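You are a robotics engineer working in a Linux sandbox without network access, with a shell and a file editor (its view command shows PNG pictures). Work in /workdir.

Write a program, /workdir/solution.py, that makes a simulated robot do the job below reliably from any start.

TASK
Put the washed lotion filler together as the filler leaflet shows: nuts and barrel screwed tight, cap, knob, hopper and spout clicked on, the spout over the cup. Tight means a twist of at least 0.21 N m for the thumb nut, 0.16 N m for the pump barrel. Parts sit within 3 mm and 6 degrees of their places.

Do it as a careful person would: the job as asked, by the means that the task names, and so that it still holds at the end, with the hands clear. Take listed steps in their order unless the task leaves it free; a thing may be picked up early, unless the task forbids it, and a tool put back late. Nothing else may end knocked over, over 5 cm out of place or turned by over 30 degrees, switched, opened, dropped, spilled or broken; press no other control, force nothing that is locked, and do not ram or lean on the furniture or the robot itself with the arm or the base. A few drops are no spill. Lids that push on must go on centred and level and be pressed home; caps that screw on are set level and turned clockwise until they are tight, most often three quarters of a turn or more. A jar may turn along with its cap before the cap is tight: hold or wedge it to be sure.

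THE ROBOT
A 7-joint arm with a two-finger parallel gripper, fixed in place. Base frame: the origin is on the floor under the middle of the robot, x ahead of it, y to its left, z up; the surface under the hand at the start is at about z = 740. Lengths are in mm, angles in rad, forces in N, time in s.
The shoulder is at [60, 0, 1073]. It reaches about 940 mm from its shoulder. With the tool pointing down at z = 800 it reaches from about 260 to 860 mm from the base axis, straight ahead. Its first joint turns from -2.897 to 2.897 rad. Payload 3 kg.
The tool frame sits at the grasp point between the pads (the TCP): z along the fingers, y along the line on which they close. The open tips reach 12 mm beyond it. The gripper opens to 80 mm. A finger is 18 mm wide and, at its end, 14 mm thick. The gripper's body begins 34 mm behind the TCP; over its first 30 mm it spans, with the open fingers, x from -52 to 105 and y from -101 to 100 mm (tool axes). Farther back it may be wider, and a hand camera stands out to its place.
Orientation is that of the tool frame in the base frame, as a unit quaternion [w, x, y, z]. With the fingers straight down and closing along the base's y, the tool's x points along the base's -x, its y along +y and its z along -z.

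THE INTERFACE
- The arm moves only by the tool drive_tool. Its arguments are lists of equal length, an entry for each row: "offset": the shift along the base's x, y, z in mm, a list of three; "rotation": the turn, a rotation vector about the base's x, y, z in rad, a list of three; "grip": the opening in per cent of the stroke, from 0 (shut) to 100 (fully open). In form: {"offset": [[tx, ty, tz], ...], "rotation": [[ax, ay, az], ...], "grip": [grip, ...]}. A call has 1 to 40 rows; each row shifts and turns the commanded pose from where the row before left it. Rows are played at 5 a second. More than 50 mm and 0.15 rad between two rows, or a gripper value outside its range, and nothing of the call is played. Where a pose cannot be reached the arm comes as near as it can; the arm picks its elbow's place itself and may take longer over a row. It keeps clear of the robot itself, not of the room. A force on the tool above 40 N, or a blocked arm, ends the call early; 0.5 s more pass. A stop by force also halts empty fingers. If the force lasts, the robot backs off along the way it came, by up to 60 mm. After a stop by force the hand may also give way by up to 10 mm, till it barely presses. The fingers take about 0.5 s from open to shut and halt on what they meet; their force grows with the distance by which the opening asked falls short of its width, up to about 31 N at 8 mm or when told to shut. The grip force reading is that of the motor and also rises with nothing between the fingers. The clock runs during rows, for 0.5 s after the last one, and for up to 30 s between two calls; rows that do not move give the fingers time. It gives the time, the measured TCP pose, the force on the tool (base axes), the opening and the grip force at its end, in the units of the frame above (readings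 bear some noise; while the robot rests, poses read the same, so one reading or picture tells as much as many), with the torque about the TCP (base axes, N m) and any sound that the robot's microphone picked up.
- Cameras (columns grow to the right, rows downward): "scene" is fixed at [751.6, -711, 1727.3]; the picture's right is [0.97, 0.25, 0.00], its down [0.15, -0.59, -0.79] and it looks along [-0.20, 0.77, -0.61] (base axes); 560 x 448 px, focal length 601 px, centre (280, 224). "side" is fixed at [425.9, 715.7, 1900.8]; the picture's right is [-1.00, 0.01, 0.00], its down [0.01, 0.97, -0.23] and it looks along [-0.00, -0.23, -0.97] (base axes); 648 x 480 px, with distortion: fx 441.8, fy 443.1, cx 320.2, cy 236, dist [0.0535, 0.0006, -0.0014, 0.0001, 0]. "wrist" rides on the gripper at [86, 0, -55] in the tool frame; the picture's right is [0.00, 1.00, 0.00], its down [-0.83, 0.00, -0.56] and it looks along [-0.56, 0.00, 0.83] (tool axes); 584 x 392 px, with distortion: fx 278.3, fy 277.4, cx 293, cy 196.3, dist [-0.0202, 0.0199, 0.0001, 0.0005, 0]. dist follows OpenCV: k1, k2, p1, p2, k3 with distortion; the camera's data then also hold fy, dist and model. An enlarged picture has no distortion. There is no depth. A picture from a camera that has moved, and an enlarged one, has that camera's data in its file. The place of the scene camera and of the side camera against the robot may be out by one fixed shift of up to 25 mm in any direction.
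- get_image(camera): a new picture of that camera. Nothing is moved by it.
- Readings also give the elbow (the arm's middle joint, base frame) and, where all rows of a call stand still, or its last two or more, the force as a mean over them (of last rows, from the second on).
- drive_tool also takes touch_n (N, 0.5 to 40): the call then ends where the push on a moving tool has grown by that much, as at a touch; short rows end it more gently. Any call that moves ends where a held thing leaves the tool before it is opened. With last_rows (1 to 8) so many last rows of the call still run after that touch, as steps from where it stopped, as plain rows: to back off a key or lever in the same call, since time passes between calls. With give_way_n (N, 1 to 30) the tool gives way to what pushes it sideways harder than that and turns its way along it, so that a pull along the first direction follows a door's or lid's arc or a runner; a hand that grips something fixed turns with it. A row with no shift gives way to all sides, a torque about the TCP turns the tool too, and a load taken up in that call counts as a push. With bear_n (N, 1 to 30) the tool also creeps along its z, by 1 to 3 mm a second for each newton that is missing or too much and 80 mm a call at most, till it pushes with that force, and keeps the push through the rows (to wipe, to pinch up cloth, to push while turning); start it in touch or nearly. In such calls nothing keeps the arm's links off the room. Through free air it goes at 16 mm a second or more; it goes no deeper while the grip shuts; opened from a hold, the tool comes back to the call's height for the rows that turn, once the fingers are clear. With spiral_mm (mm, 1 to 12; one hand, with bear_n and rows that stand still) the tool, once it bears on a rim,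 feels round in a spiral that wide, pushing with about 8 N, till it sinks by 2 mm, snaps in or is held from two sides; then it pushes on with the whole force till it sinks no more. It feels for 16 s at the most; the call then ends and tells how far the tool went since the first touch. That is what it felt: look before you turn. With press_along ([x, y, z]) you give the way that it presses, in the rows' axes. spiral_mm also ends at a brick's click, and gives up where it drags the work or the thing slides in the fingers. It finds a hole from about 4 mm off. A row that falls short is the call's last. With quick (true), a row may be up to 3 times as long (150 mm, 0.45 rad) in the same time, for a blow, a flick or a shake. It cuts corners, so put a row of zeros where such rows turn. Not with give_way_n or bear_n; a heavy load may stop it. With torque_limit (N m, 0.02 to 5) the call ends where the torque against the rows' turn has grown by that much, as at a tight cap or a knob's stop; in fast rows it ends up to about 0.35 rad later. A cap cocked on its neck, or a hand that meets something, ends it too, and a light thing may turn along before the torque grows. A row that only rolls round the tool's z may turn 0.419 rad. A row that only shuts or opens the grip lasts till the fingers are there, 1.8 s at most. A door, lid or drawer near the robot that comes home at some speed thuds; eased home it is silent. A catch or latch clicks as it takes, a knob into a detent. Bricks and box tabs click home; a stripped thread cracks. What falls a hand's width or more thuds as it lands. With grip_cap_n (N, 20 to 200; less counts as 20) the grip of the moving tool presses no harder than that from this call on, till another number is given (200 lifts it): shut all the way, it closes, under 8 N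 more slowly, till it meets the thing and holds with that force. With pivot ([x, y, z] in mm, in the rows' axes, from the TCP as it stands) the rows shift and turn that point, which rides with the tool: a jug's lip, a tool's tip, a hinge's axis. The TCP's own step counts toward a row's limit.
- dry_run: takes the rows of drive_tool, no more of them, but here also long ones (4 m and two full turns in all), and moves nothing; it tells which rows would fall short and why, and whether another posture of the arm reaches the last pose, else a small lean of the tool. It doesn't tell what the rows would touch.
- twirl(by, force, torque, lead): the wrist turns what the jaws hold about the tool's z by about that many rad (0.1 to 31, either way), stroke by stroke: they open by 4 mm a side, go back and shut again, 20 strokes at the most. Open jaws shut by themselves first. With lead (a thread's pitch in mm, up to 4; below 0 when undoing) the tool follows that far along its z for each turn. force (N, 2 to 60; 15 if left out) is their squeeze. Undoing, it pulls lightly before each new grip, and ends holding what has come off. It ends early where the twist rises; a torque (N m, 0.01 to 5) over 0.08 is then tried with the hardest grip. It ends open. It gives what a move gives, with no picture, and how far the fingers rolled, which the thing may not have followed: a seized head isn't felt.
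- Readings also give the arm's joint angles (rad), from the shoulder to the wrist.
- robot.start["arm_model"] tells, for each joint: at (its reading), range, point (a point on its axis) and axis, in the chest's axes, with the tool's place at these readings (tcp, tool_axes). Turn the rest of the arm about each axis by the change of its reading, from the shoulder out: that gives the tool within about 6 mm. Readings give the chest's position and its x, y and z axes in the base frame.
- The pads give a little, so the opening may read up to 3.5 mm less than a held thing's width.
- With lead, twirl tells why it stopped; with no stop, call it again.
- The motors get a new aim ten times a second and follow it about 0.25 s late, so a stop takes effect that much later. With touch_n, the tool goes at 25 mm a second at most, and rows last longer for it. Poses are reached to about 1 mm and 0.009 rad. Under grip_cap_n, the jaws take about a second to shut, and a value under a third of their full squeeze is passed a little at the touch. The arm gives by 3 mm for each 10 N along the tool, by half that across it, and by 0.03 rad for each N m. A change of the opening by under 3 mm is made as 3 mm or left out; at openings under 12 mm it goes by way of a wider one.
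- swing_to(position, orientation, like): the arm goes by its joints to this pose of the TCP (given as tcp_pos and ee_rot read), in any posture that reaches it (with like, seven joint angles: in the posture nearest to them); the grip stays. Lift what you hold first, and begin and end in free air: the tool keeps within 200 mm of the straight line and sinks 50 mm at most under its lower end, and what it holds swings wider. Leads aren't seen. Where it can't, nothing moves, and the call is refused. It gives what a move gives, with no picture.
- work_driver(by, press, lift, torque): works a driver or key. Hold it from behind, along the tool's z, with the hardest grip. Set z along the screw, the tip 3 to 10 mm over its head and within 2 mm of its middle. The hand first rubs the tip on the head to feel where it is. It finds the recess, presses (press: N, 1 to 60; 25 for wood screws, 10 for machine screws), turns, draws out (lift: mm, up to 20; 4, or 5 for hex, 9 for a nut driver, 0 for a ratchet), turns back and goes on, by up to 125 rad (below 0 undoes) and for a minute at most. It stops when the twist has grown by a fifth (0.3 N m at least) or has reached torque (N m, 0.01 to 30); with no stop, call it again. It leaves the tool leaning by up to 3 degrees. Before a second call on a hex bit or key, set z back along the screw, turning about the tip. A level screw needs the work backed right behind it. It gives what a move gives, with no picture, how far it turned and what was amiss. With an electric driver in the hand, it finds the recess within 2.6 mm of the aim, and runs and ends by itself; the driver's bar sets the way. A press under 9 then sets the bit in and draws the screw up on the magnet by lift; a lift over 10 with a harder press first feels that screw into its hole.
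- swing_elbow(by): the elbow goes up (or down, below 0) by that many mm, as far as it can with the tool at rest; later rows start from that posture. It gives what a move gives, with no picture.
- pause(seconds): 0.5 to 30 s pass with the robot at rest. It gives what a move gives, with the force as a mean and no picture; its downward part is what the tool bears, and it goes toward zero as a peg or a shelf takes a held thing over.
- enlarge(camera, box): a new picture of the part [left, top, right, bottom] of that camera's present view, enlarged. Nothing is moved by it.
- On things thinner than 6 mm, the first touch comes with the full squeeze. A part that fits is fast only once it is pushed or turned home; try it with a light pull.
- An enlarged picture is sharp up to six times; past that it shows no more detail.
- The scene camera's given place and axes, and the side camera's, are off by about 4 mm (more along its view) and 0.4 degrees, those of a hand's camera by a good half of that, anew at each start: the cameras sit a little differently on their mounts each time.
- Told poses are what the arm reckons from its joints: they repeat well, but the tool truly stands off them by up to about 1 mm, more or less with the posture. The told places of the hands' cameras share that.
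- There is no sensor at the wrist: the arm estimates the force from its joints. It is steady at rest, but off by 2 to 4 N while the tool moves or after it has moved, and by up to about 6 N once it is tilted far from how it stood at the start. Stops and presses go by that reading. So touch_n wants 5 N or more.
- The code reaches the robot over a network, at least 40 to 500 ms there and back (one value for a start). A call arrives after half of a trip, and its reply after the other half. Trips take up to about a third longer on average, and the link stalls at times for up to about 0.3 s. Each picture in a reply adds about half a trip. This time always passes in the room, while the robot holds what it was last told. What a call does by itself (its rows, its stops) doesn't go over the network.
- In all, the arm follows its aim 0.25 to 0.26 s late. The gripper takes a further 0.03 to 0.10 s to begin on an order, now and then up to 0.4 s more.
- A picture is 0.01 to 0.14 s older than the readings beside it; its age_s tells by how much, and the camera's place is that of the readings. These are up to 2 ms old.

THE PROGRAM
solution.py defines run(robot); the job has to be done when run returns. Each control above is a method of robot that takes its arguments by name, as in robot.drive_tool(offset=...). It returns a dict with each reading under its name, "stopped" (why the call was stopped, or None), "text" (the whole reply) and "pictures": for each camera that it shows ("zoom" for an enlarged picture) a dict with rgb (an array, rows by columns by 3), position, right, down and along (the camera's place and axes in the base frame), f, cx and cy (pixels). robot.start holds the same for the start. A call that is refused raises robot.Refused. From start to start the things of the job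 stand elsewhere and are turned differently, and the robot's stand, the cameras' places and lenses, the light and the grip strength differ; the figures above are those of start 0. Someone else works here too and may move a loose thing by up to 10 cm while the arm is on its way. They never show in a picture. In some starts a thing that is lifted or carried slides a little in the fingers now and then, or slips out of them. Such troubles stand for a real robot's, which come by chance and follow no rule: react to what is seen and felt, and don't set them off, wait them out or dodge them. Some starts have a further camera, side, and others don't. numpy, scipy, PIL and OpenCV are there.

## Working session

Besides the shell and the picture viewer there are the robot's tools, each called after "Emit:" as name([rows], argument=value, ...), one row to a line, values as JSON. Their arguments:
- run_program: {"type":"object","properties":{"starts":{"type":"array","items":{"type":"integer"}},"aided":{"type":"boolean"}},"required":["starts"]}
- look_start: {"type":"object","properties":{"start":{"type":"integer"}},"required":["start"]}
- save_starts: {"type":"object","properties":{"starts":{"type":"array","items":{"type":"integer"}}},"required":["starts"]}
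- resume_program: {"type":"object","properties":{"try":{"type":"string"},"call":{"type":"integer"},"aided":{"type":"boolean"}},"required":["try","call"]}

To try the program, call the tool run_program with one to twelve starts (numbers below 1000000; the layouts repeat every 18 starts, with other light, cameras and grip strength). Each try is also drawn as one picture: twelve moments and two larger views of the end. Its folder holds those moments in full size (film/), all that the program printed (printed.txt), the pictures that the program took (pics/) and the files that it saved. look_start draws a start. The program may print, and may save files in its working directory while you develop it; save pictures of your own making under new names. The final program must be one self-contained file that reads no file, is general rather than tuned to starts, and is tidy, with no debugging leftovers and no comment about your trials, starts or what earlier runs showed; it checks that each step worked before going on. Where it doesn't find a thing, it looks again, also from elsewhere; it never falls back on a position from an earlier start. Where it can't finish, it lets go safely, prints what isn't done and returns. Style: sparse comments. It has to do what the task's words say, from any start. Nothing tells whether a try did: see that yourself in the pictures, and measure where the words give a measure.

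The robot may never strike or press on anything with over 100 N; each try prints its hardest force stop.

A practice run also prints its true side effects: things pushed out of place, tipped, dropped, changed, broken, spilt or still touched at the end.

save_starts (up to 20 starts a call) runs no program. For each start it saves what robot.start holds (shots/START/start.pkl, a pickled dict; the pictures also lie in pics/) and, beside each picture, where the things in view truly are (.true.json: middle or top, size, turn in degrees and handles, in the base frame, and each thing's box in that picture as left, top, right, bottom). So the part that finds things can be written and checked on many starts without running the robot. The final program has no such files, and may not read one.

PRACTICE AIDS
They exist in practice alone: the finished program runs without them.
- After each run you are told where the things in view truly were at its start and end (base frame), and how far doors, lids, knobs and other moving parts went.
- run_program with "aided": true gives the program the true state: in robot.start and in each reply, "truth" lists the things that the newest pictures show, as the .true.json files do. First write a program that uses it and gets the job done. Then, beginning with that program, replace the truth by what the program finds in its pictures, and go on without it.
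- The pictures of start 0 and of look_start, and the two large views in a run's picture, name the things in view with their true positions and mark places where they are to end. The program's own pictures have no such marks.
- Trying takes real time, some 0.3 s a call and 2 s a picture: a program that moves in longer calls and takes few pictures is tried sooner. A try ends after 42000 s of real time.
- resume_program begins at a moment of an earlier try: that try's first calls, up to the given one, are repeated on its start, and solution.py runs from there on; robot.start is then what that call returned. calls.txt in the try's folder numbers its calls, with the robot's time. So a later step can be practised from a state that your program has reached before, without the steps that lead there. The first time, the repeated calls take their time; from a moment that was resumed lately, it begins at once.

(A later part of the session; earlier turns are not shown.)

```bash
cd /workdir && cat src/60_plan.py
```

```text
# ---------------------------------------------------------------- room to move

ROOMY = 25.0


class Boxes:
    def __init__(self, rows):
        low, high = (np.array([row[k] for row in rows], float) for k in (0, 1))
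        middle, half = (low + high) / 2, (high - low) / 2
        axes = rot([EY * (row[2] if len(row) > 2 else 0.0) for row in rows]).swapaxes(1, 2)
        signs = np.array(list(itertools.product((-1, 1), repeat=3)))
        self.corners = (middle[:, None] + (signs * half[:, None]) @ axes).reshape(-1, 3)
        self.low, self.high = self.corners.min(axis=0)[:, None] - ROOMY, self.corners.max(axis=0)[:, None] + ROOMY
        self.axes, self.middle, self.half = axes, axes @ middle[..., None], half[..., None]

    def distance(self, points, T=np.eye(4)):
        """The least distance of the points from the boxes laid at the pose T, up to ROOMY."""
        local = T[:3, :3].T @ points.T - (T[:3, 3] @ T[:3, :3])[:, None]
        local = local[:, np.all((local > self.low) & (local < self.high), axis=0)]
        d = np.abs(self.axes @ local - self.middle) - self.half
        return float((np.sqrt((np.maximum(d, 0) ** 2).sum(axis=1)) + np.minimum(d.max(axis=1), 0)).min(initial=ROOMY))


HAND_BOXES = Boxes(HAND)


def least(values, need):
    """The least of the values, or 0 as soon as one is less than is needed."""
    lowest = ROOMY
    for value in values:
        if value < need:
            return 0.0
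        lowest = min(lowest, value)
    return lowest


@functools.lru_cache(None)
def finger_boxes(opening, solid=False):
    """Both fingers at an opening; if solid, with the gap between them filled."""
    rows = [((a[0], 0 if solid else a[1] + opening / 2, a[2]), (b[0], b[1] + opening / 2, b[2])) for a, b in FINGER]
    return Boxes(rows + [((a[0], -b[1], a[2]), (b[0], -a[1], b[2])) for a, b in rows])


# ---------------------------------------------------------------- holds

TOP_LEANS = (0, -0.2, 0.2, -0.33, 0.33, -0.46, 0.46, -0.6, 0.6)
SIDE_LEANS = (0.72, 0.82, 0.95, 1.1, 1.3, 1.57, 1.85, 2.2, 2.4)
# For holds from the top: the width between the pads, and the heights of the grasp point, the best first.
TOP = {"block": (50, 22, 28), "valve": (12, 32.5), "gasket": (50, 9), "cover": (50, 13), "nut": (29.4, 15, 19.5),
       "barrel": (38, 86, 95), "piston": (10, 128), "cap": (45, 18, 21), "collar": (24, 18), "knob": (32, 21, 25.5),
       "cup": (52, 19, 24.5), "hopper": (58, 102, 110), "lid": (18, 28)}
# The same for holds from the side.
SIDE = {"valve": (12, 21), "nut": (29.4, 11), "barrel": (38, 62, 45, 78, 28), "piston": (10, 40, 70), "cap": (45, 9),
        "collar": (24, 8), "knob": (32, 17.5), "cup": (52, 11), "hopper": (58, 70, 88, 54), "lid": (18, 22), "spout": (24, 19)}
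TUBE = pose(EZ * 62.1, rot(EX * np.pi / 2))
# How much wider than a part the fingers may open beside it, and the merit of that.
PLAY = ((12, 1.0), (7, 0.7), (4.5, 0.4))


class Hold:
    """The tool's pose in a part's frame, the width between the pads there, and the openings to come and go with."""

    def __init__(self, T, width, openings, merit):
        self.T, self.width, self.openings, self.merit = T, width, openings, merit
        self.can_press = np.linalg.norm(T[:2, 3]) < 35


class Grasp:
    """A hold as it is taken at one place: with the part's turn about its axis, and with one opening."""

    def __init__(self, hold, spin, opening):
        self.hold, self.spin, self.opening = hold, spin, opening


def fitting(kind, width, tools, merit):
    """Holds at those of the tool poses that the hand can take without meeting the part itself."""
    found = []
    for T in tools:
        skin = apply(inv(T), SHAPES[kind].skin)
        swept = np.vstack([skin + EZ * back for back in range(0, 61, 12)])
        openings = [(width + play, share) for play, share in PLAY if finger_boxes(width + play).distance(swept) > 1.5]
        if openings and HAND_BOXES.distance(swept) > 3 and finger_boxes(width).distance(skin) > -1.5:
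            found.append(Hold(T, width, openings, merit))
    return found


def top_holds(kind, along=0.0, merit=1.0):
    width, *heights = TOP[kind]
    found = []
    for rank, height in enumerate(heights):
        tools = [pose([along, 0, height - 12 + 12 * np.cos(lean) + 9 * abs(np.sin(lean))], fingers_down(spin, lean))
                 for lean in TOP_LEANS for spin in ((0, np.pi) if kind == "cover" else (0,))]
        found += fitting(kind, width, tools, merit * 0.6 ** rank)
    return found


def from_side(height, back, spins, leans):
    """Tool poses at a round bar along z, the camera on either side."""
    return [backed(pose(EZ * height, fingers_down(spin + turn, side * lean)), back)
            for spin in spins for lean in leans for side, turn in ((1, 0), (-1, np.pi))]


@functools.lru_cache(None)
def holds(kind):
    """All the ways to hold a part, but for turns that leave it looking the same; straight from the top first."""
    found = top_holds(kind) if kind in TOP else []
    for along in {"block": (-18, 18), "cover": (-18, 18), "gasket": (-25, 25, -45, 45, -65, 65)}.get(kind, ()):
        found += top_holds(kind, along, 0.65 - abs(along) / 200)
    width, *heights = SIDE.get(kind, (0,))
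    spins = 0.1 + np.r_[np.arange(12) * np.pi / 6, -0.2, np.pi - 0.2] if kind == "spout" else (0,)
    for rank, height in enumerate(heights):
        for back, share in ((6, 1.0), (8, 0.6)) if width < 35 else ((0, 1.0), (6, 0.7)):
            found += fitting(kind, width, from_side(height, back, spins, SIDE_LEANS), (0.9 - 0.1 * rank) * share)
    for along, merit in ((20, 0.5), (32, 0.5), (50, 0.4)) if kind == "spout" else ():
        above = from_side(along, -3, -np.pi / 2 + np.array([0, -0.3, 0.3]), np.pi / 2 + np.r_[TOP_LEANS, -0.8, 0.8])
        flat = from_side(along, 7, (0, np.pi), np.pi / 2 + np.array([-0.4, -0.1, 0.2]))
        found += fitting(kind, 9, TUBE @ np.array(above), merit) + fitting(kind, 9, TUBE @ np.array(flat), 0.6 * merit)
    return found


def spins_of(kind, T):
    """The turns about its own axis that leave a part looking the same; the first has its y level."""
    count = SYMMETRY[kind]
    first = np.arctan2(T[2, 1], T[2, 0]) if count > 2 else 0.0
    return np.array([pose(R=rot(EZ * (first + 2 * np.pi * k / count))) for k in range(count)])


def ease(tools):
    """From 1 for fingers straight down to 0 for poses that put the hand into the table."""
    tilt = np.arccos(np.clip(-tools[..., 2, 2], -1, 1))
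    lowest = (tools[..., 2, :3] @ HAND_BOXES.corners.T).min(axis=-1) + tools[..., 2, 3]
    return (1 - 0.45 * tilt) * (1 - 0.6 * np.abs(tools[..., 2, 1])) * (tilt < 1.4) * (lowest > TABLE + 6)


class Site:
    """A place where a part is taken or left.

    The part enters it at the height rise and is let go at the height rest: once it touches, or else
    in the air if it is to fall. The pose is in the frame of the target, if there is one. Where the
    part is to be pressed on, it is best held near its axis.
    """

    def __init__(self, local, target=None, rise=10.0, rest=0.0, fall=False, press=False):
        self.local, self.target, self.rise, self.rest, self.fall, self.press = local, target, rise, rest, fall, press

    def at(self, scene, height=0.0):
        return shifted(scene.places[self.target] @ self.local if self.target else self.local, EZ * height)


class Planner:
    """Chooses holds and ways that have room."""

    def __init__(self, arm, scene):
        self.arm, self.chain, self.scene = arm, arm.chain, scene
        self.shunned = []

    def points(self, skip, near):
        """Points on everything but the named parts, and those of them that the hand can meet at the given places."""
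        points = np.vstack([self.scene.cloud(name for name in self.scene.places if name not in skip), self.scene.fence])
        return points, points[np.all((points > near.min(axis=0) - 220) & (points < near.max(axis=0) + 220), axis=1)]

    def hand_room(self, tool, close, known, load=None):
        """The clearance of the hand and its load; it counts threefold from what is known exactly."""
        room = min(HAND_BOXES.distance(close, tool), 3 * HAND_BOXES.distance(known, tool),
                   apply(tool, HAND_BOXES.corners)[:, 2].min() - TRAY)
        if load is not None:
            shape, T = load[0], tool @ load[1]
            inner = apply(inv(T), np.vstack([close, known]))
            inner = inner[np.all(np.abs(inner - shape.middle) < np.ptp(shape.skin, axis=0) / 2 + ROOMY, axis=1)]
            room = min(room, shape.distance(inner).min() if len(inner) else ROOMY, apply(T, shape.skin)[:, 2].min() - TRAY)
        return room

    def finger_room(self, tool, points, fingers):
        tips = apply(tool, fingers.corners)
        return min(fingers.distance(points, tool), 3 * (tips[:, 2] - self.scene.floor(tips)).min())

    def arm_room(self, joints, points):
        """The clearance of the wrist and forearm in each posture."""
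        room = np.full(len(joints), ROOMY)
        for starts, ends, radius in self.chain.links(joints):
            lowest = np.minimum(starts[:, 2], ends[:, 2]) - radius - 4
            room = np.minimum(room, lowest - TRAY - 4)
            tall = points[points[:, 2] > lowest.min(initial=9999) - ROOMY].T
            for k, (a, b) in enumerate(zip(starts, ends) if tall.size else ()):
                d = tall - a[:, None]
                d -= np.outer(b - a, np.clip((b - a) @ d / max((b - a) @ (b - a), 1e-6), 0, 1))
                room[k] = min(room[k], np.sqrt((d * d).sum(axis=0).min()) - radius - 4)
        return room

    def rate(self, tools, openings, skip=(), target=None, rises=(), backs=(), watch=None, load=None):
        """The merit of each tool pose with the poses above and behind it that lead there (0 if it won't do), and its opening.

        Each pose has a list of openings to choose from, with their merits.
        """
        tools = np.array(tools)
        merit, opened = ease(tools) * (self.chain.stretch(tools) < 720), np.zeros(len(tools))
        points, close = self.points((*skip, target), tools[:, :3, 3])
        known, ways, rooms = self.scene.cloud([target]), {}, {}
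        around = np.vstack([close, known])
        around = around[np.all((around > tools[:, :3, 3].min(axis=0) - 150) & (around < tools[:, :3, 3].max(axis=0) + 150), axis=1)]
        for k in np.flatnonzero(merit):
            way = [tools[k]] + [shifted(tools[k], EZ * d) for d in rises] + [backed(tools[k], d) for d in backs]
            rooms[k] = least((self.hand_room(tool, close, known, load) for tool in way), 3)
            best = 0.0
            for opening, share in openings[k] if rooms[k] else ():
                if share > best:
                    room = least((self.finger_room(tool, around, finger_boxes(round(opening))) for tool in way), 0.8)
                    best, opened[k] = max((best, opened[k]), (share * min(0.2 + room / 5, 1) * (room > 0), opening))
            merit[k] *= best
            if best:
                ways[k] = np.array(way)
        if not ways:
            return merit, opened
        joints, reach = self.chain.solve(np.concatenate(list(ways.values())))
        for (k, way), q, slack in zip(ways.items(), np.split(joints, len(ways)), reach.reshape(len(ways), -1).min(axis=1)):
            room = min(rooms[k], self.arm_room(q, np.vstack([points, known])).min()) if slack > 0 else 0
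            merit[k] *= (room >= 3) * min(room / 15, 1) * min(0.3 + 2 * slack, 1) * (1 - 0.02 * abs(q[0, 6]))
            if watch is not None and merit[k]:
                merit[k] *= 0.3 + 0.7 * self.scene.visible(watch, (way[-1] @ self.arm.mount)[:3, 3], skip)
            for bad in self.shunned:
                between = inv(bad) @ way
                if np.linalg.norm(between[:, :3, 3], axis=1).min() < 15 and np.linalg.norm(rotvec(between[0, :3, :3])) < 0.35:
                    merit[k] *= 0.4
        return merit, opened

    def merits(self, tools, opening, *args, **options):
        return self.rate(tools, [[(opening, 1.0)]] * len(tools), *args, **options)[0]

    def grade(self, name, site, options):
        """The merit and the best grasp for each of the holds at a site."""
        T = site.at(self.scene, site.rest)
        spins = spins_of(kind_of(name), T)
        merit, opened = (a.reshape(len(options), -1) for a in self.rate(
            np.concatenate([T @ spins @ hold.T for hold in options]), [hold.openings for hold in options for _ in spins],
            [name], site.target, (site.rise - site.rest + 20,), (25, 50, 75), apply(T, shape_of(name).edges[::5, :3])))
        merit[[site.press and not hold.can_press for hold in options]] *= 0.12
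        return merit.max(axis=1), [Grasp(hold, spins[k], row[k]) for hold, k, row in zip(options, merit.argmax(axis=1), opened)]

    def stopovers(self, name, seat):
        """Sites where a part can be left for a new hold."""
        kind, sites = kind_of(name), []
        for pattern in () if kind in STRIPS else patterns(kind, True) + patterns(kind, False)[:1]:
            up = pattern.rest[2, 2]
            if abs(up) < 0.9 or (up > 0 and kind != "spout"):
                radius = np.linalg.norm(apply(pattern.rest, SHAPES[kind].skin)[:, :2], axis=1).max()
                sites += [Site(pose(spot, rot(EZ * k * np.pi / 6)) @ pattern.rest)
                          for spot in self.scene.free_spots(name, radius) for k in range(1 if up > 0.9 else 12)]
        if kind == "spout" and seat:
            sites += [Site(turned(seat.local, EZ * k * np.pi / 6), seat.target, seat.rise, seat.rest + 2, fall=True)
                      for k in range(-1, 8)]
        return sites

    def next_move(self, name, seat):
        """The next move of a part towards its seat, or without a seat to any free place, and the merit of the whole way.

        The cheapest chain of sites is taken with hopeful merits, which are checked until all on it are true ones.
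        """
        kind, options = kind_of(name), holds(kind_of(name))
        sites = [Site(self.scene.places[name], rise=15.0)] + [seat] * bool(seat) + self.stopovers(name, seat)
        to_go = np.array([0.0 if site is seat else np.inf if seat or not k else 3 - 3 * site.local[2, 2] for k, site in enumerate(sites)])
        tools, worth = np.array([hold.T for hold in options]), np.array([hold.merit for hold in options])
        places = [site.at(self.scene, site.rest) for site in sites]
        merit = np.array([ease(T @ spins_of(kind, T)[:, None] @ tools).max(axis=0) for T in places])
        merit[1:] *= 0.75
        links, grasps = np.array([(worth * row * merit).max(axis=1) for row in merit]), {}
        while True:
            cost = 4 + 1 / np.maximum(links, 1e-9)
            totals = [to_go]
            for _ in range(4):
                totals.append(np.minimum((cost + totals[-1]).min(axis=1), totals[-1]))
            if totals[-1][0] > 250:
                log('plan', name, 'merit 0.00 seat None')  #dev
                return 0.0, None
            chain = [0]
            for total in totals[-2::-1]:
                if len(chain) == 1 or to_go[chain[-1]] == np.inf:
                    chain.append(int(np.argmin(cost[chain[-1]] + total)))
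            legs = [(a, b, np.argsort(-worth * merit[a] * merit[b], kind="stable")) for a, b in zip(chain, chain[1:])]
            unsure = [(site, order) for a, b, order in legs for site in (a, b) if (site, order[0]) not in grasps]
            if not unsure:
                break
            site, order = min(unsure, key=lambda pair: pair[0])
            batch = [k for k in order[:12] if (site, k) not in grasps][:4 if SYMMETRY[kind] > 2 else 12]
            merit[site, batch], found = self.grade(name, sites[site], [options[k] for k in batch])
            grasps.update(zip(((site, k) for k in batch), found))
            links[site] = links[:, site] = (worth * merit[site] * merit).max(axis=1)
        goal, k = chain[1], legs[0][2][0]
        log('plan', name, f'merit {1 / (totals[-1][0] - 4):.2f}', 'seat' if sites[goal] is seat else f'via {sites[goal].target} ' + show(places[goal]), (options[k].T[:3, 3], round(float(np.arccos(-options[k].T[2, 2])), 2), [float(grasps[s, k].opening - options[k].width) for s in (0, goal)], [round(float(links[a, b]), 2) for a, b, _ in legs]))  #dev
        return 1 / (totals[-1][0] - 4), (grasps[0, k], sites[goal], grasps[goal, k])

    def obstacles(self, name, site, movable):
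        """The fewest of the movable parts that keep the hand from a good hold on a part at a site."""
        T, options = site.at(self.scene, site.rest), holds(kind_of(name))
        spins = spins_of(kind_of(name), T)
        tools = np.concatenate([T @ spins @ hold.T for hold in options])
        chosen = np.argsort(-ease(tools) * np.repeat([hold.merit for hold in options], len(spins)))[:120]
        openings = [options[k // len(spins)].openings for k in chosen]
        near = [other for other in movable if other != name and np.linalg.norm(self.scene.places[other][:2, 3] - T[:2, 3]) < 260]
        free, *singly = (self.rate(tools[chosen], openings, {name, *near} - {kept}, site.target, backs=(25, 50, 75))[0]
                         for kept in [None] + near)
        blocks = np.reshape(singly, (len(near), len(chosen))) < 0.45 * free
        return list(itertools.compress(near, blocks[:, np.argmax(free * 0.3 ** blocks.sum(axis=0))]))

    def route(self, goal, opening, load):
        """The lowest way to the goal that has room, in three legs: up, across and down."""
        chain, start, fingers = self.chain, self.arm.tool, finger_boxes(round(opening), True)
        first, last = chain.angles(start, self.arm.joints), chain.angles(goal, chain.solve(goal[None])[0][0])
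        a, b = start[:3, 3], goal[:3, 3]
        span = np.linalg.norm((b - a)[:2])
        t = np.linspace(0, 1, int(max(span / 15, np.abs(last - first).max() / 0.1)) + 3)[:, None]
        bulge = np.abs(np.sin(np.pi * t)) ** 0.6
        line = (a + t * (b - a)) * [1, 1, 0]
        radius = np.linalg.norm(line, axis=1, keepdims=True)
        stretch = max(700, chain.stretch(start), chain.stretch(goal))
        points, _ = self.points((), line)

        def clear(way, need):
            rooms = (min(self.hand_room(tool, points, points[:0], load), self.finger_room(tool, points, fingers)) for tool in way)
            return least(rooms, need) > 0

        lowest = max(min(a[2], b[2]), TABLE + 165 if load is None and span > 60 else 0)
        for height in np.arange(lowest, max(lowest + 1, 1200), 20):
            tops = np.maximum([a[2], b[2]], height)
            up, down = (np.array([shifted(T, EZ * d) for d in np.linspace(0, top - T[2, 3], int((top - T[2, 3]) / 20 + 1.95))])
                        for T, top in zip((start, goal), tops))
            up, down = chain.draw_in(up, stretch), chain.draw_in(down, stretch)
            aside = [tool for leg in (up, down) for tool in leg if np.linalg.norm(tool[:2, 3] - leg[0, :2, 3]) > 3]
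            for upright, pull in ((0, 0), (0, 40), (1, 0), (1, 50), (1, 120)) if clear(aside, 3) else ():
                way = np.tile(np.eye(4), (len(t), 1, 1))
                way[:, :3, 3] = unit(line) * np.maximum(radius - pull * bulge, min(radius[0], radius[-1], 430))
                way[:, 2, 3] = np.linspace(*tops, len(t))
                angles = first + t * (last - first)
                azimuth = chain.azimuth(way)[:, None]
                angles[:, :1] += azimuth - azimuth[0] - t * (azimuth[-1] - azimuth[0])
                angles[:, 1:] *= 1 - upright * bulge
                way[:, :3, :3] = Rotation.from_euler("ZYX", angles).as_matrix() @ FLIP
                joints, reach = chain.solve(chain.draw_in(way, stretch))
                if reach[1:].min() > -0.06 and np.abs(np.diff(joints, axis=0)).max() < 0.45:
                    if clear(way, 17) and self.arm_room(joints, points).min() > 17:
                        return up[1:], way[1:], down[-2::-1]
                    break
        raise Failed("there is no way with room")
```

```bash
cd /workdir && cat src/70_work.py
```

```text
# ---------------------------------------------------------------- handling

PARTS = ("base", "tray 1", "tray 2", "cover", "gasket", "block", "lid", "knob", "hopper", "barrel", "piston", "cap",
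         "valve 1", "valve 2", "nut 1", "nut 2", "spout", "collar", "cup")
AROUND = np.vstack([np.eye(3), -np.eye(3)])


class Worker:
    def __init__(self, robot):
        self.arm, self.scene = Arm(robot), Scene()
        self.planner = Planner(self.arm, self.scene)
        self.built = []
        self.held = self.grasp = self.grip = self.origin = None

    @property
    def load(self):
        return (shape_of(self.held), self.grip) if self.held else None

    # ------------------------------------------------------------ moving

    def holding(self):
        if self.held and self.arm.opening < self.grasp.hold.width - 5:
            self.held = None
        return bool(self.held)

    def check_grip(self):
        name = self.held
        if name and not self.holding():
            raise Failed(f"the {name} slipped out of the fingers")

    def move(self, path, speed=160.0, **options):
        stopped = len(path) and self.arm.follow(path, speed, **options)
        self.check_grip()
        if stopped:
            raise Failed(f"the arm stopped on its way: {stopped}")

    def travel(self, goal, opening=None):
        """Up, across and gently down. The fingers open or shut only on the way across."""
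        arm = self.arm
        opening = arm.asked if opening is None else opening
        self.planner.shunned.append(goal)
        up, over, down = self.planner.route(goal, max(opening, arm.opening), self.load)
        self.move(up, rest=0)
        arm.asked = opening
        self.move(over)
        self.move(down, 25.0, touch_n=15)
        shift, turn = arm.miss(goal)
        log('travel', goal[:3, 3], 'tops', over[[0, -1], 2, 3].round(), 'miss', np.linalg.norm([shift, turn], axis=1) * [1, 100], 'astray', round(arm.astray))  #dev
        if np.linalg.norm(shift) > 6 or np.linalg.norm(turn) > 0.05:
            raise Failed("the arm did not get where it was to go")
        self.planner.shunned.pop()

    def stand_clear(self):
        """Raise the empty hand well above the parts, and bring the elbow back up."""
        arm = self.arm
        azimuth = bearing(arm.tool[:3, 3])
        self.travel(pose(heading(azimuth) * 560 + EZ * (TABLE + 340), fingers_down(azimuth)))
        posture = arm.chain.solve(arm.tool[None])[0][0]
        if np.abs(posture - arm.joints).max() > 0.15:
            arm.call("swing_to", position=arm.reading["tcp_pos"], orientation=arm.reading["ee_rot"], like=posture.tolist())

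    # ------------------------------------------------------------ looking

    def picture(self, points, margin=8.0):
        view = self.arm.picture((points[:, None] + margin * AROUND).reshape(-1, 3))
        view.loads = [self.load] if self.held else []
        return view

    def station(self, azimuth):
        self.travel(pose(heading(azimuth) * 660 + EZ * (TABLE + 360), fingers_down(azimuth + np.pi / 2, -0.6)), 80)

    def calibrate(self):
        arm = self.arm
        for azimuth in (0.4, 0.0, 0.8):
            self.station(azimuth)
            views = []
            for opening in (80, 55, 30):
                arm.grip(opening)
                views.append(arm.picture(apply(arm.tool, pad_shape(opening + 16).edges[:, None, :3] + 8 * AROUND).reshape(-1, 3)))
            score = calibrate(arm.mount, views)
            log('calibrated', (inv(arm.told) @ arm.mount)[:3, 3], f'{score:.2f}')  #dev
            if score > 0.5:
                return
            arm.mount[:] = arm.told
        raise Failed("the camera does not see the finger pads")

    def survey(self, shift=0.0):
        """Look over the whole table from above and find every loose part that is not where it was."""
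        scene, views = self.scene, []
        azimuths = np.radians(np.linspace(-45, 100, 12) + shift)
        for azimuth in azimuths[::1 if bearing(self.arm.tool[:3, 3]) < azimuths.mean() else -1]:
            self.station(azimuth)
            views.append(self.arm.picture(box=np.tile(self.arm.lens.size, 2) * [0.175, 0.175, 0.825, 0.825]))
        if self.built and scene.locate("base", scene.places["base"], views).score < 0.55:
            old = {name: scene.places.pop(name) for name in ["base"] + self.built}
            scene.find(["base"], views)
            change = scene.places.get("base", old["base"]) @ inv(old["base"])
            scene.places.update({name: change @ T for name, T in old.items()})
        stray = []
        for name in PARTS:
            if name not in scene.places:
                stray.append(name)
            elif name not in self.built and name not in FIXTURES and not (name == "base" and self.built):
                fit = scene.locate(name, scene.places[name], views)
                scene.places[name] = fit.T
                stray += [name] * int(fit.score < 0.65)
        missing = scene.find(stray, views)
        log('survey: stray', stray if len(stray) < 9 else len(stray), 'missing', missing, *[f'{n} {show(scene.places[n])}' for n in stray if n in scene.places and len(stray) < 9])  #dev
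        return missing

    def sight(self, name, views):
        """Fit a loose part again from close by."""
        old = self.scene.places[name]
        fit = self.scene.locate(name, old, views, sag=1.5)
        T = fit.T
        if SYMMETRY[kind_of(name)] > 2 and T[:3, 2] @ old[:3, 2] > 0:
            T = pose(T[:3, 3], rot(swing(old[:3, 2], T[:3, 2])) @ old[:3, :3])
        log('  sight', name, show(T), 'moved', T[:3, 3] - old[:3, 3], f'score {fit.score:.2f} seen {fit.seen:.2f}'); record('fit', name, T, views)  #dev
        if judge(shape_of(name), T, views[-1:], self.scene.others(name, "rails")).score < 0.55:
            raise Failed(f"the {name} is not where it was")
        self.scene.places[name] = T
        change = inv(old) @ T
        return np.linalg.norm(change[:3, 3]) < 8 and np.linalg.norm(rotvec(change[:3, :3])) < 0.2

    def weigh_up(self):
        """Measure how the held part sits in the fingers, where it may have slid."""
        shape = shape_of(self.held)
        view = self.picture(apply(self.arm.tool @ self.grip, shape.skin), 12)
        view.loads, tool = [], view.tool

        def fit_from(slide, tip, slack):
            T = shifted(turned(tool @ self.grip, tool[:3, 1] * tip, tool[:3, 3]), -EZ * slide)
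            return fit_shape(shape, T, [view], slack, reach=(5, 3, 1.5, 0.8, 0.5), axes=tool[:3, :3], centre=tool[:3, 3])

        roll = 0.05 if self.held == "spout" else 0.01
        fit = fit_from(0, 0, (2, 1, 1, roll, 0.04, roll))
        if fit.score < 0.72:
            others = [fit_from(slide, tip, (3, 1, 3, 2 * roll, 0.1, 2 * roll)) for slide in (0, 4, 8, 13) for tip in (0, -0.12, 0.12, -0.3, 0.3)]
            fit = max([fit] + [other for other in others if other.score > fit.score + 0.03], key=lambda fit: fit.score)
        change = inv(tool) @ fit.T @ inv(self.grip)
        log('  in hand', self.held, change[:3, 3], rotvec(change[:3, :3]) * 100, f'score {fit.score:.2f} seen {fit.seen:.2f}'); record('hand', self.held, fit.T, [view])  #dev
        if fit.score < 0.45:
            raise Failed(f"the {self.held} does not sit in the fingers as it should")
        self.grip = inv(tool) @ fit.T

    def aim_at(self, site, spin):
        """Hold the part beside its seat so that the camera sees where it enters, and measure the target there."""
        arm, scene, target = self.arm, self.scene, site.target
        shape, T, wide = shape_of(target), scene.places[target], self.held in STRIPS
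        entries = apply(site.at(scene, site.rise), [(x, 0, 0) for x in ((-STUD_X, STUD_X) if wide else (0,))])
        radius = 14 if wide else min(shape_of(self.held).skin[:, 0].max(), 27) + 6
        tool = site.at(scene, site.rise) @ spin @ inv(self.grip)
        side = unit(tool[:3, 1] * [1, 1, 0])
        offsets = np.array([x * np.cross(side, EZ) + y * side + z * EZ
                            for x in (0, -30, 30) for y in (0, -40, 40, -70, 70) for z in (20, 50)])
        merit = self.planner.merits([shifted(tool, d) for d in offsets], arm.opening, load=self.load)
        for k in np.flatnonzero(merit):
            view = arm.preview(shifted(tool, offsets[k]))
            view.loads = [self.load]
            trace = Trace(view, shape, T, scene.others(target, *FIXTURES))
            near = np.linalg.norm(apply(T, trace.points)[:, None] - entries, axis=2) < radius + 6
            merit[k] = merit[k] ** 0.3 * (np.sqrt(trace.weight @ near).sum() + 0.01) / (1 + np.linalg.norm(offsets[k]) / 300)
        if not merit.any():
            raise Failed(f"there is no room to look at the {target}")
        first = offsets[np.argmax(merit)]
        second = offsets[np.argmax(merit * np.minimum(np.linalg.norm(offsets - first, axis=1), 90))]
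        views = []
        for offset in (first, second):
            self.travel(shifted(tool, offset))
            views.append(self.picture(entries, radius + 12))
        fit = fit_shape(shape, T, views, (2, 2, 1, 0, 0, 0.01 * wide), scene.others(target, *FIXTURES))
        log('  target', target, first.round(), second.round(), 'moved', fit.T[:3, 3] - T[:3, 3], f'yaw {np.degrees(bearing(fit.T[:3, 0])):.2f} score {fit.score:.2f} seen {fit.seen:.2f}'); record('fit', target, fit.T, views)  #dev
        if fit.score < 0.5:
            raise Failed(f"the {target} is not where it was")
        scene.places[target] = fit.T

    # ------------------------------------------------------------ taking and leaving

    def take(self, name, grasp):
        """Grip a loose part; tells False if it lies so differently that the hold has to be chosen anew."""
        arm, scene, hold = self.arm, self.scene, grasp.hold
        views = []
        for back in (75, 34):
            near = backed(scene.places[name] @ grasp.spin @ hold.T, back)
            self.move([near], 25.0, touch_n=12) if views else self.travel(near, grasp.opening)
            views.append(self.picture(scene.cloud([name])))
            if not self.sight(name, views):
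                self.move([backed(arm.aim, 75 - back)])
                return False
        T = scene.places[name] @ grasp.spin
        tool = T @ hold.T
        way = tool[:3, 2]
        arm.trim(backed(tool, 28), way, tool[:3, 1] if name in STRIPS else way)
        touched = arm.lower(np.clip(arm.miss(tool)[0] @ way - 1, 28, 31), 10, way)
        if np.linalg.norm(arm.miss(tool)[0]) > (3 if touched else 4.5):
            self.planner.shunned.append(tool)
            arm.unload()
            self.move([backed(tool, 75)], 60.0)
            raise Failed(f"the fingers met something beside the {name}")
        arm.grip(0)
        off = apply(inv(arm.tool), tool[:3, 3])
        log('  gripped', name, arm.opening, arm.reading['grasp_force'], 'off', off, arm.force)  #dev
        if not -4.5 < arm.opening - hold.width < 2:
            gripped = arm.opening
            arm.grip(grasp.opening)
            self.move([backed(tool, 75)], 60.0)
            raise Failed(f"the fingers shut to {gripped:.0f} mm on the {name}")
        self.held, self.grasp, self.grip = name, grasp, shifted(inv(hold.T), off * [1, 0, 1])
        self.origin = scene.places.pop(name) @ grasp.spin, grasp
        return True

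    def let_go(self):
        arm = self.arm
        arm.unload()
        self.scene.places[self.held] = arm.tool @ self.grip
        self.held = None
        arm.grip(self.grasp.opening)
        self.move([backed(arm.aim, 75)], 60.0)

    def put_back(self):
        """Return the held part to where it was taken, by feel alone."""
        place, self.grasp = self.origin
        tool = place @ inv(self.grip)
        self.travel(shifted(tool, EZ * 35))
        self.arm.trim(shifted(tool, EZ * 25))
        self.put_down_here()

    def put_down_here(self):
        self.arm.lower(apply(self.arm.tool @ self.grip, shape_of(self.held).skin)[:, 2].min() - TABLE + 3, 7, step=2.5)
        self.let_go()

    def sink(self, site, spin):
        """Lower the held part into a site by feel; tells whether it got there."""
        arm = self.arm

        def gap():
            self.check_grip()
            return (arm.tool @ self.grip)[2, 3] - site.at(self.scene, site.rest)[2, 3]

        tool = site.at(self.scene, site.rise + 4) @ spin @ inv(self.grip)
        arm.trim(tool, idle=unit(tool[:3, 1] * [1, 1, 0]) if self.held in STRIPS else EZ)
        for attempt, touch in enumerate((7, 12, 12)):
            if attempt == 2 and site.target:
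                arm.rows([], rest=3, bear_n=9, spiral_mm=3)
                arm.aim = arm.tool
            if not arm.lower(gap() - 4 * (not site.fall), touch) and not site.fall:
                arm.lower(gap() + 3, touch, step=1.5)
            log(f'  sink gap {gap():.2f}', 'off', (arm.tool @ self.grip)[:2, 3] - site.at(self.scene)[:2, 3], arm.force)  #dev
            if gap() < 1.6:
                return True
        arm.unload()
        self.move([shifted(arm.aim, EZ * (site.rise - site.rest - gap() + 15))], 40.0)
        return False

    def set_down(self, site, grasp):
        """Bring the held part to rest in a site, still in the fingers."""
        for _ in range(3):
            if site.target:
                self.aim_at(site, grasp.spin)
            self.travel(site.at(self.scene, site.rise + 20) @ grasp.spin @ inv(self.grip))
            self.weigh_up()
            if self.sink(site, grasp.spin):
                self.grasp = grasp
                return
        raise Failed(f"the {self.held} does not go in")

    def drag_near(self, name):
        """Pull a strip that lies out of reach closer by its near end; tells whether that could be tried."""
        arm, T = self.arm, self.scene.places[name]
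        end = -np.sign(T[:3, 0] @ T[:3, 3])
        options = [(hold, spin) for along in (60, -60, 85, -85, 100, -100) for hold in top_holds(name, along)
                   for spin in spins_of(name, T) if (spin @ hold.T)[0, 3] * end > 0]
        merit, opened = self.planner.rate([T @ spin @ hold.T for hold, spin in options], [hold.openings for hold, _ in options],
                                          [name], backs=(35, 75))
        best = np.argmax(merit * [hold.merit for hold, _ in options])
        if not merit[best] or np.linalg.norm(T[:2, 3]) < 780:
            return False
        if self.take(name, Grasp(*options[best], opened[best])):
            self.move([shifted(arm.aim, EZ * 7)], 20.0)
            self.move([shifted(arm.aim, unit(T[:3, 0] * [1, 1, 0]) * end * 70)], 25.0, touch_n=14)
            arm.lower(10, 7, step=1.5)
            self.let_go()
        return True

    # ------------------------------------------------------------ fastening

    def press(self, most):
        """Push down bit by bit until a snap is heard; tells the force that was reached."""
        arm = self.arm
        arm.rows([], rest=3)
        start, top, force = arm.force, arm.tool[2, 3], np.zeros(3)
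        inward = -unit(arm.tool[:3, 3] * [1, 1, 0])
        for _ in range(24):
            if "snap" in arm.heard or force[2] > most or top - arm.tool[2, 3] > 4:
                break
            stopped = arm.rows([-1.2 * EZ + 0.28 * force * [1, 1, 0] + 0.36 * inward * (force[2] > 1.5)], rest=2)
            force = arm.force - start
            if stopped:
                break
        log(f'  pressed {top - arm.tool[2, 3]:.1f}', force, repr(arm.heard))  #dev
        arm.unload()
        return force[2]

    def push_home(self, name, seat, height, opening):
        """Press a part down with the fingertips."""
        arm, point = self.arm, apply(seat.at(self.scene), EZ * height)
        tools = [pose(point - R @ [9 * np.sign(lean), 0, 12], R) for lean in (0, -0.7, 0.7, -0.85, 0.85)
                 for R in (fingers_down(yaw, lean) for yaw in np.arange(24) * np.pi / 12)]
        own = apply(self.scene.places[name], shape_of(name).skin)
        own = own[own[:, 2] > point[2] + 8]
        tools = [shifted(tool, EZ * 4) for tool in tools if HAND_BOXES.distance(apply(inv(tool), own)) > 4
                 and finger_boxes(opening).distance(apply(inv(tool), own)) > 1]
        merit = self.planner.merits(tools, opening, [name], seat.target, rises=(8,), backs=(30, 60))
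        if not merit.any():
            raise Failed(f"there is no room to press the {name}")
        tool = tools[int(np.argmax(merit))]
        self.travel(backed(tool, 60), opening)
        self.move([shifted(tool, EZ * 6)], 25.0, touch_n=12)
        arm.trim(shifted(tool, EZ * 2))
        arm.lower(10, 6, step=1.5)
        log(f'  tips touch {arm.tool[2, 3] - tool[2, 3] + 4:.1f}', tool[:3, 2])  #dev
        force = self.press(32)
        self.move([shifted(arm.aim, EZ * 5), backed(shifted(arm.aim, EZ * 5), 60)], 60.0)
        if "snap" not in arm.heard and force < 28:
            self.planner.shunned.append(tool)
            raise Failed(f"the {name} did not click")

    def screw_tight(self, name, seat, pitch, torque):
        """Turn a part in strokes, within the widest sector in which the hand has room, until it is tight."""
        arm, hold = self.arm, holds(kind_of(name))[0]
        opening, bottom = hold.width + 16, seat.at(self.scene)[:3, 3]
        centre = np.r_[bottom[:2], self.scene.places[name][2, 3] + hold.T[2, 3]]
        yaws = bearing(bottom) - arm.chain.range[6].mean() - np.arange(-2.4, 2.41, 0.1)
        tools = [pose(centre, fingers_down(yaw)) for yaw in yaws]
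        free = self.planner.merits(tools, opening + 4, [name], seat.target, rises=(bottom[2] - self.scene.places[name][2, 3],), backs=(40,)) > 0.25
        runs = [list(run) for good, run in itertools.groupby(range(len(yaws)), free.__getitem__) if good]
        sector = max(runs, key=len, default=[])
        if len(sector) < 7:
            raise Failed(f"there is no room to turn the {name}")
        spare = max(len(sector) - 19, 2) // 2
        first, stroke = tools[sector[spare]], yaws[sector[spare]] - yaws[sector[-1 - spare]]
        log('  sector', len(sector), 'stroke', round(stroke, 2))  #dev
        self.travel(backed(first, 45), opening)
        arm.trim(backed(first, 28))
        if arm.lower(28, 10):
            raise Failed(f"the fingers met something beside the {name}")
        rolled = 0.0
        while rolled < 2 * np.pi * (seat.rest / pitch + 2.5):
            q0 = arm.joints[6]  #dev
            stopped = arm.call("twirl", by=stroke, force=15, torque=torque, lead=pitch)
            rolled += float(arm.reading.get("fingers rolled", 0.0))
            log(f'  twirl rolled {rolled:.1f} dq7 {arm.joints[6] - q0:.2f}', arm.tool[:3, 3] - centre, arm.reading.get('strokes'))  #dev
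            if stopped:
                break
            arm.asked = opening
            down = min(rolled * pitch / (2 * np.pi), centre[2] - hold.T[2, 3] - bottom[2] + 0.5)
            self.move([shifted(first, -EZ * down)])
        arm.asked = opening
        self.move([backed(arm.tool, 75)], 60.0)
        if not stopped or "twist" not in stopped:
            raise Failed(f"the {name} did not come tight: {stopped}")
        self.scene.places[name] = seat.at(self.scene)
```

```bash
cd /workdir && cat src/80_job.py; cat dev/job.py; cat dev/build.py
```

```text
# ---------------------------------------------------------------- the job

class Step:
    """A step of the leaflet. A thread is its pitch and the twist to reach; a click, the height and opening to press at."""

    def __init__(self, name, target, offset, rise, rest=0.0, fall=False, thread=None, click=None):
        self.name, self.thread, self.click = name, thread, click
        self.seat = Site(pose(offset), target, rise, rest, fall, press=bool(click) and not fall)


STEPS = [
    Step("block", "base", (0, ROW_Y, PLATE), 65),
    Step("valve 1", "block", (-PORT_X, 0, 12), 16),
    Step("valve 2", "block", (PORT_X, 0, 12), 16),
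    Step("gasket", "base", (0, ROW_Y, 39), 37, 7, fall=True),
    Step("cover", "base", (0, ROW_Y, 43.1), 33),
    Step("nut 1", "base", (-STUD_X, ROW_Y, 53.4), 22, 7.2, thread=(1.25, 0.3)),
    Step("nut 2", "base", (STUD_X, ROW_Y, 53.4), 22, 7.2, thread=(1.25, 0.3)),
    Step("barrel", "cover", (0, 0, 10.4), 12.5, 6, thread=(3.0, 0.25)),
    Step("piston", "barrel", (0, 0, 11.6), 84),
    Step("cap", "piston", (0, 0, 71), 64, 16, fall=True, click=(18, 16)),
    Step("collar", "piston", (0, 0, 89), 46),
    Step("knob", "piston", (0, 0, 120.8), 14.5, 1.2, click=(27, 0)),
    Step("cup", "base", (*RING, PLATE), 4),
    Step("spout", "cover", (PORT_X, 0, 10.4), 16.5, 1.3, click=(31, 12)),
    Step("hopper", "cover", (-PORT_X, 0, 10.4), 12.5, 1.3, click=(110, 44)),
    Step("lid", "hopper", (0, 0, 103), 7.5),
]


class Job(Worker):
    def get_ready(self):
        self.calibrate()
        for shift in (0, 6, -6):
            missing = self.survey(shift)
            if not missing:
                return self.scene.furnish()
        raise Failed(f"not to be seen: {', '.join(missing)}")

    def carry(self, name, first, site, last):
        """Take a part to a site and leave it in the fingers there; tells False if it has to be planned anew."""
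        if not self.take(name, first):
            return False
        self.move([shifted(self.arm.aim, EZ * 35)], 40.0)
        self.weigh_up()
        self.arm.heard = ""
        self.set_down(site, last)
        return True

    def make_room(self, name, sites):
        """Put aside one loose part that is in the hand's way at one of the sites; tells whether there was one."""
        movable = [step.name for step in STEPS if step.name in self.scene.places and step.name not in self.built]
        for site in sites:
            for other in self.planner.obstacles(name, site, [part for part in movable if part not in STRIPS]):
                merit, move = self.planner.next_move(other, None)
                if merit > 0.02:
                    if self.carry(other, *move):
                        self.let_go()
                    return True
        return False

    def bring(self, step):
        """Take the part to its seat, by way of other places where it needs a new hold."""
        name, arm = step.name, self.arm
        for _ in range(9):
            if arm.astray > 15:
                self.stand_clear()
            merit, move = self.planner.next_move(name, step.seat)
            if merit < 0.04 and self.make_room(name, [Site(self.scene.places[name]), step.seat]):
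                continue
            if merit < 0.08 and name in STRIPS and self.drag_near(name):
                continue
            if not move:
                raise Failed(f"there is no hold on the {name}")
            if self.carry(name, *move):
                _, site, grasp = move
                if site is not step.seat:
                    self.let_go()
                    continue
                if site.press and grasp.hold.can_press:
                    self.press(27)
                elif name == "lid":
                    self.press(12)
                return self.let_go()
        raise Failed(f"the {name} cannot be brought to its seat")

    def sits(self, step, height=0.0):
        """Whether the part is seen to sit at that height over its seat."""
        name, scene = step.name, self.scene
        shape, seat = shape_of(name), step.seat.at(scene, height)
        views = [self.picture(apply(seat, shape.skin))]
        droop = 0.05 if name == "spout" else 0.01
        fit = fit_shape(shape, seat, views, (1, 1, 2, droop, droop, 0.03), scene.others(name, *FIXTURES), centre=seat[:3, 3])
        off = inv(seat) @ fit.T
        turn = rotvec(off[:3, :3])
        log('  confirm', name, off[:3, 3], np.degrees(turn), f'score {fit.score:.2f} seen {fit.seen:.2f}'); record('fit', name, fit.T, views); tell(kind_of(name))  #dev
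        if fit.score < 0.45 or np.linalg.norm(off[:3, 3]) > 3.5 or np.linalg.norm(turn[:2]) > 0.07 + droop or abs(turn[2]) > 0.065:
            return False
        scene.places[name] = pose([*fit.T[:2, 3], seat[2, 3]], seat[:3, :3])
        return True

    def install(self, step):
        name, seat = step.name, step.seat
        if name not in self.built:
            self.bring(step)
            if not self.sits(step, seat.rest if step.thread else 0.0):
                raise Failed(f"the {name} does not sit in its place")
            self.built.append(name)
        if step.thread:
            self.screw_tight(name, seat, *step.thread)
        elif step.click and not self.arm.heard.endswith("snap"):
            self.push_home(name, seat, *step.click)
        else:
            return
        if not self.sits(step):
            if step.click:
                self.built.remove(name)
            raise Failed(f"the {name} is not home")

    def recover(self):
        """Put down what is in the fingers, and look the table over again."""
        self.arm.unload()
        if self.holding():
            self.put_back()
        self.stand_clear()
        self.survey()

    def carry_out(self, step):
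        for attempt in range(7):
            try:
                if attempt:
                    self.recover()
                if step.name not in self.scene.places:
                    raise Failed(f"the {step.name} is not to be seen")
                return self.install(step)
            except Failed as why:
                print(f"{step.name}: {why}")
                if ONCE: raise  #dev
        raise Failed(f"gave up on the {step.name}")

    def withdraw(self):
        """End with the fingers empty and clear of everything."""
        self.arm.unload()
        for action in (self.put_back, self.put_down_here):
            with contextlib.suppress(Failed):
                if self.holding():
                    action()
        with contextlib.suppress(Failed):
            self.stand_clear()


def run(robot):
    job, left = Job(robot), list(STEPS)
    try:
        job.get_ready()
        while left:
            job.carry_out(left[0])
            left.pop(0)
    except Failed as why:
        print(f"Stopped: {why}. Not done: {', '.join(step.name for step in left)}.")
    job.withdraw()
_init,_ready,_carry=Job.__init__,Job.get_ready,Job.carry_out
def ready(self):
    if STATE: restore(self,TAP.r)
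    else: _ready(self)
def carry(self,step):
    names=[s.name for s in STEPS]
    if STATE and names.index(step.name)<names.index(STATE['step']): return
    mark(self,step.name)
    if step.name==STOP: raise Failed('dev stop')
    _carry(self,step)
Job.get_ready,Job.carry_out=ready,carry
_run=run
def run(robot):
    global TAP
    TAP=Tap(robot)
    try: _run(TAP)
    except Exception: log(traceback.format_exc()); raise
    finally: dump(); say('end',TAP.n,'calls',round(TAP.clock),'s, cpu',round(time.process_time()))
"""python3 dev/build.py final | devfile [run=FOLDER step=NAME once=1 stop=NAME]"""
import sys,glob,pickle,base64,zlib,os,re
os.chdir('/workdir')
opt=dict(a.split('=',1) for a in sys.argv[2:])
src=[open(f).read() for f in sorted(glob.glob('src/*.py'))]
text='\n\n'.join(s.rstrip('\n')+'\n' for s in src)
if sys.argv[1]=='final':
    text=''.join(l for l in text.splitlines(True) if not l.rstrip().endswith('#dev'))
else:
    state=None
    if 'run' in opt:
        state=pickle.load(open(f'runs/{opt["run"]}/marks.pkl','rb'))[opt['step']]
        print('resume try',opt['run'],'call',pickle.loads(zlib.decompress(state))['call'])
    text+='\n\nSTATE=%r\n'%(base64.b64encode(state) if state else None)
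    text+=open('dev/harness.py').read()+f'\nONCE={int(opt.get("once",0))}; STOP={opt.get("stop")!r}\n'+open(f'dev/{sys.argv[1]}.py').read()
open('solution.py','w').write(text)
compile(text,'solution.py','exec'); print(len(text.splitlines()),'lines')
```

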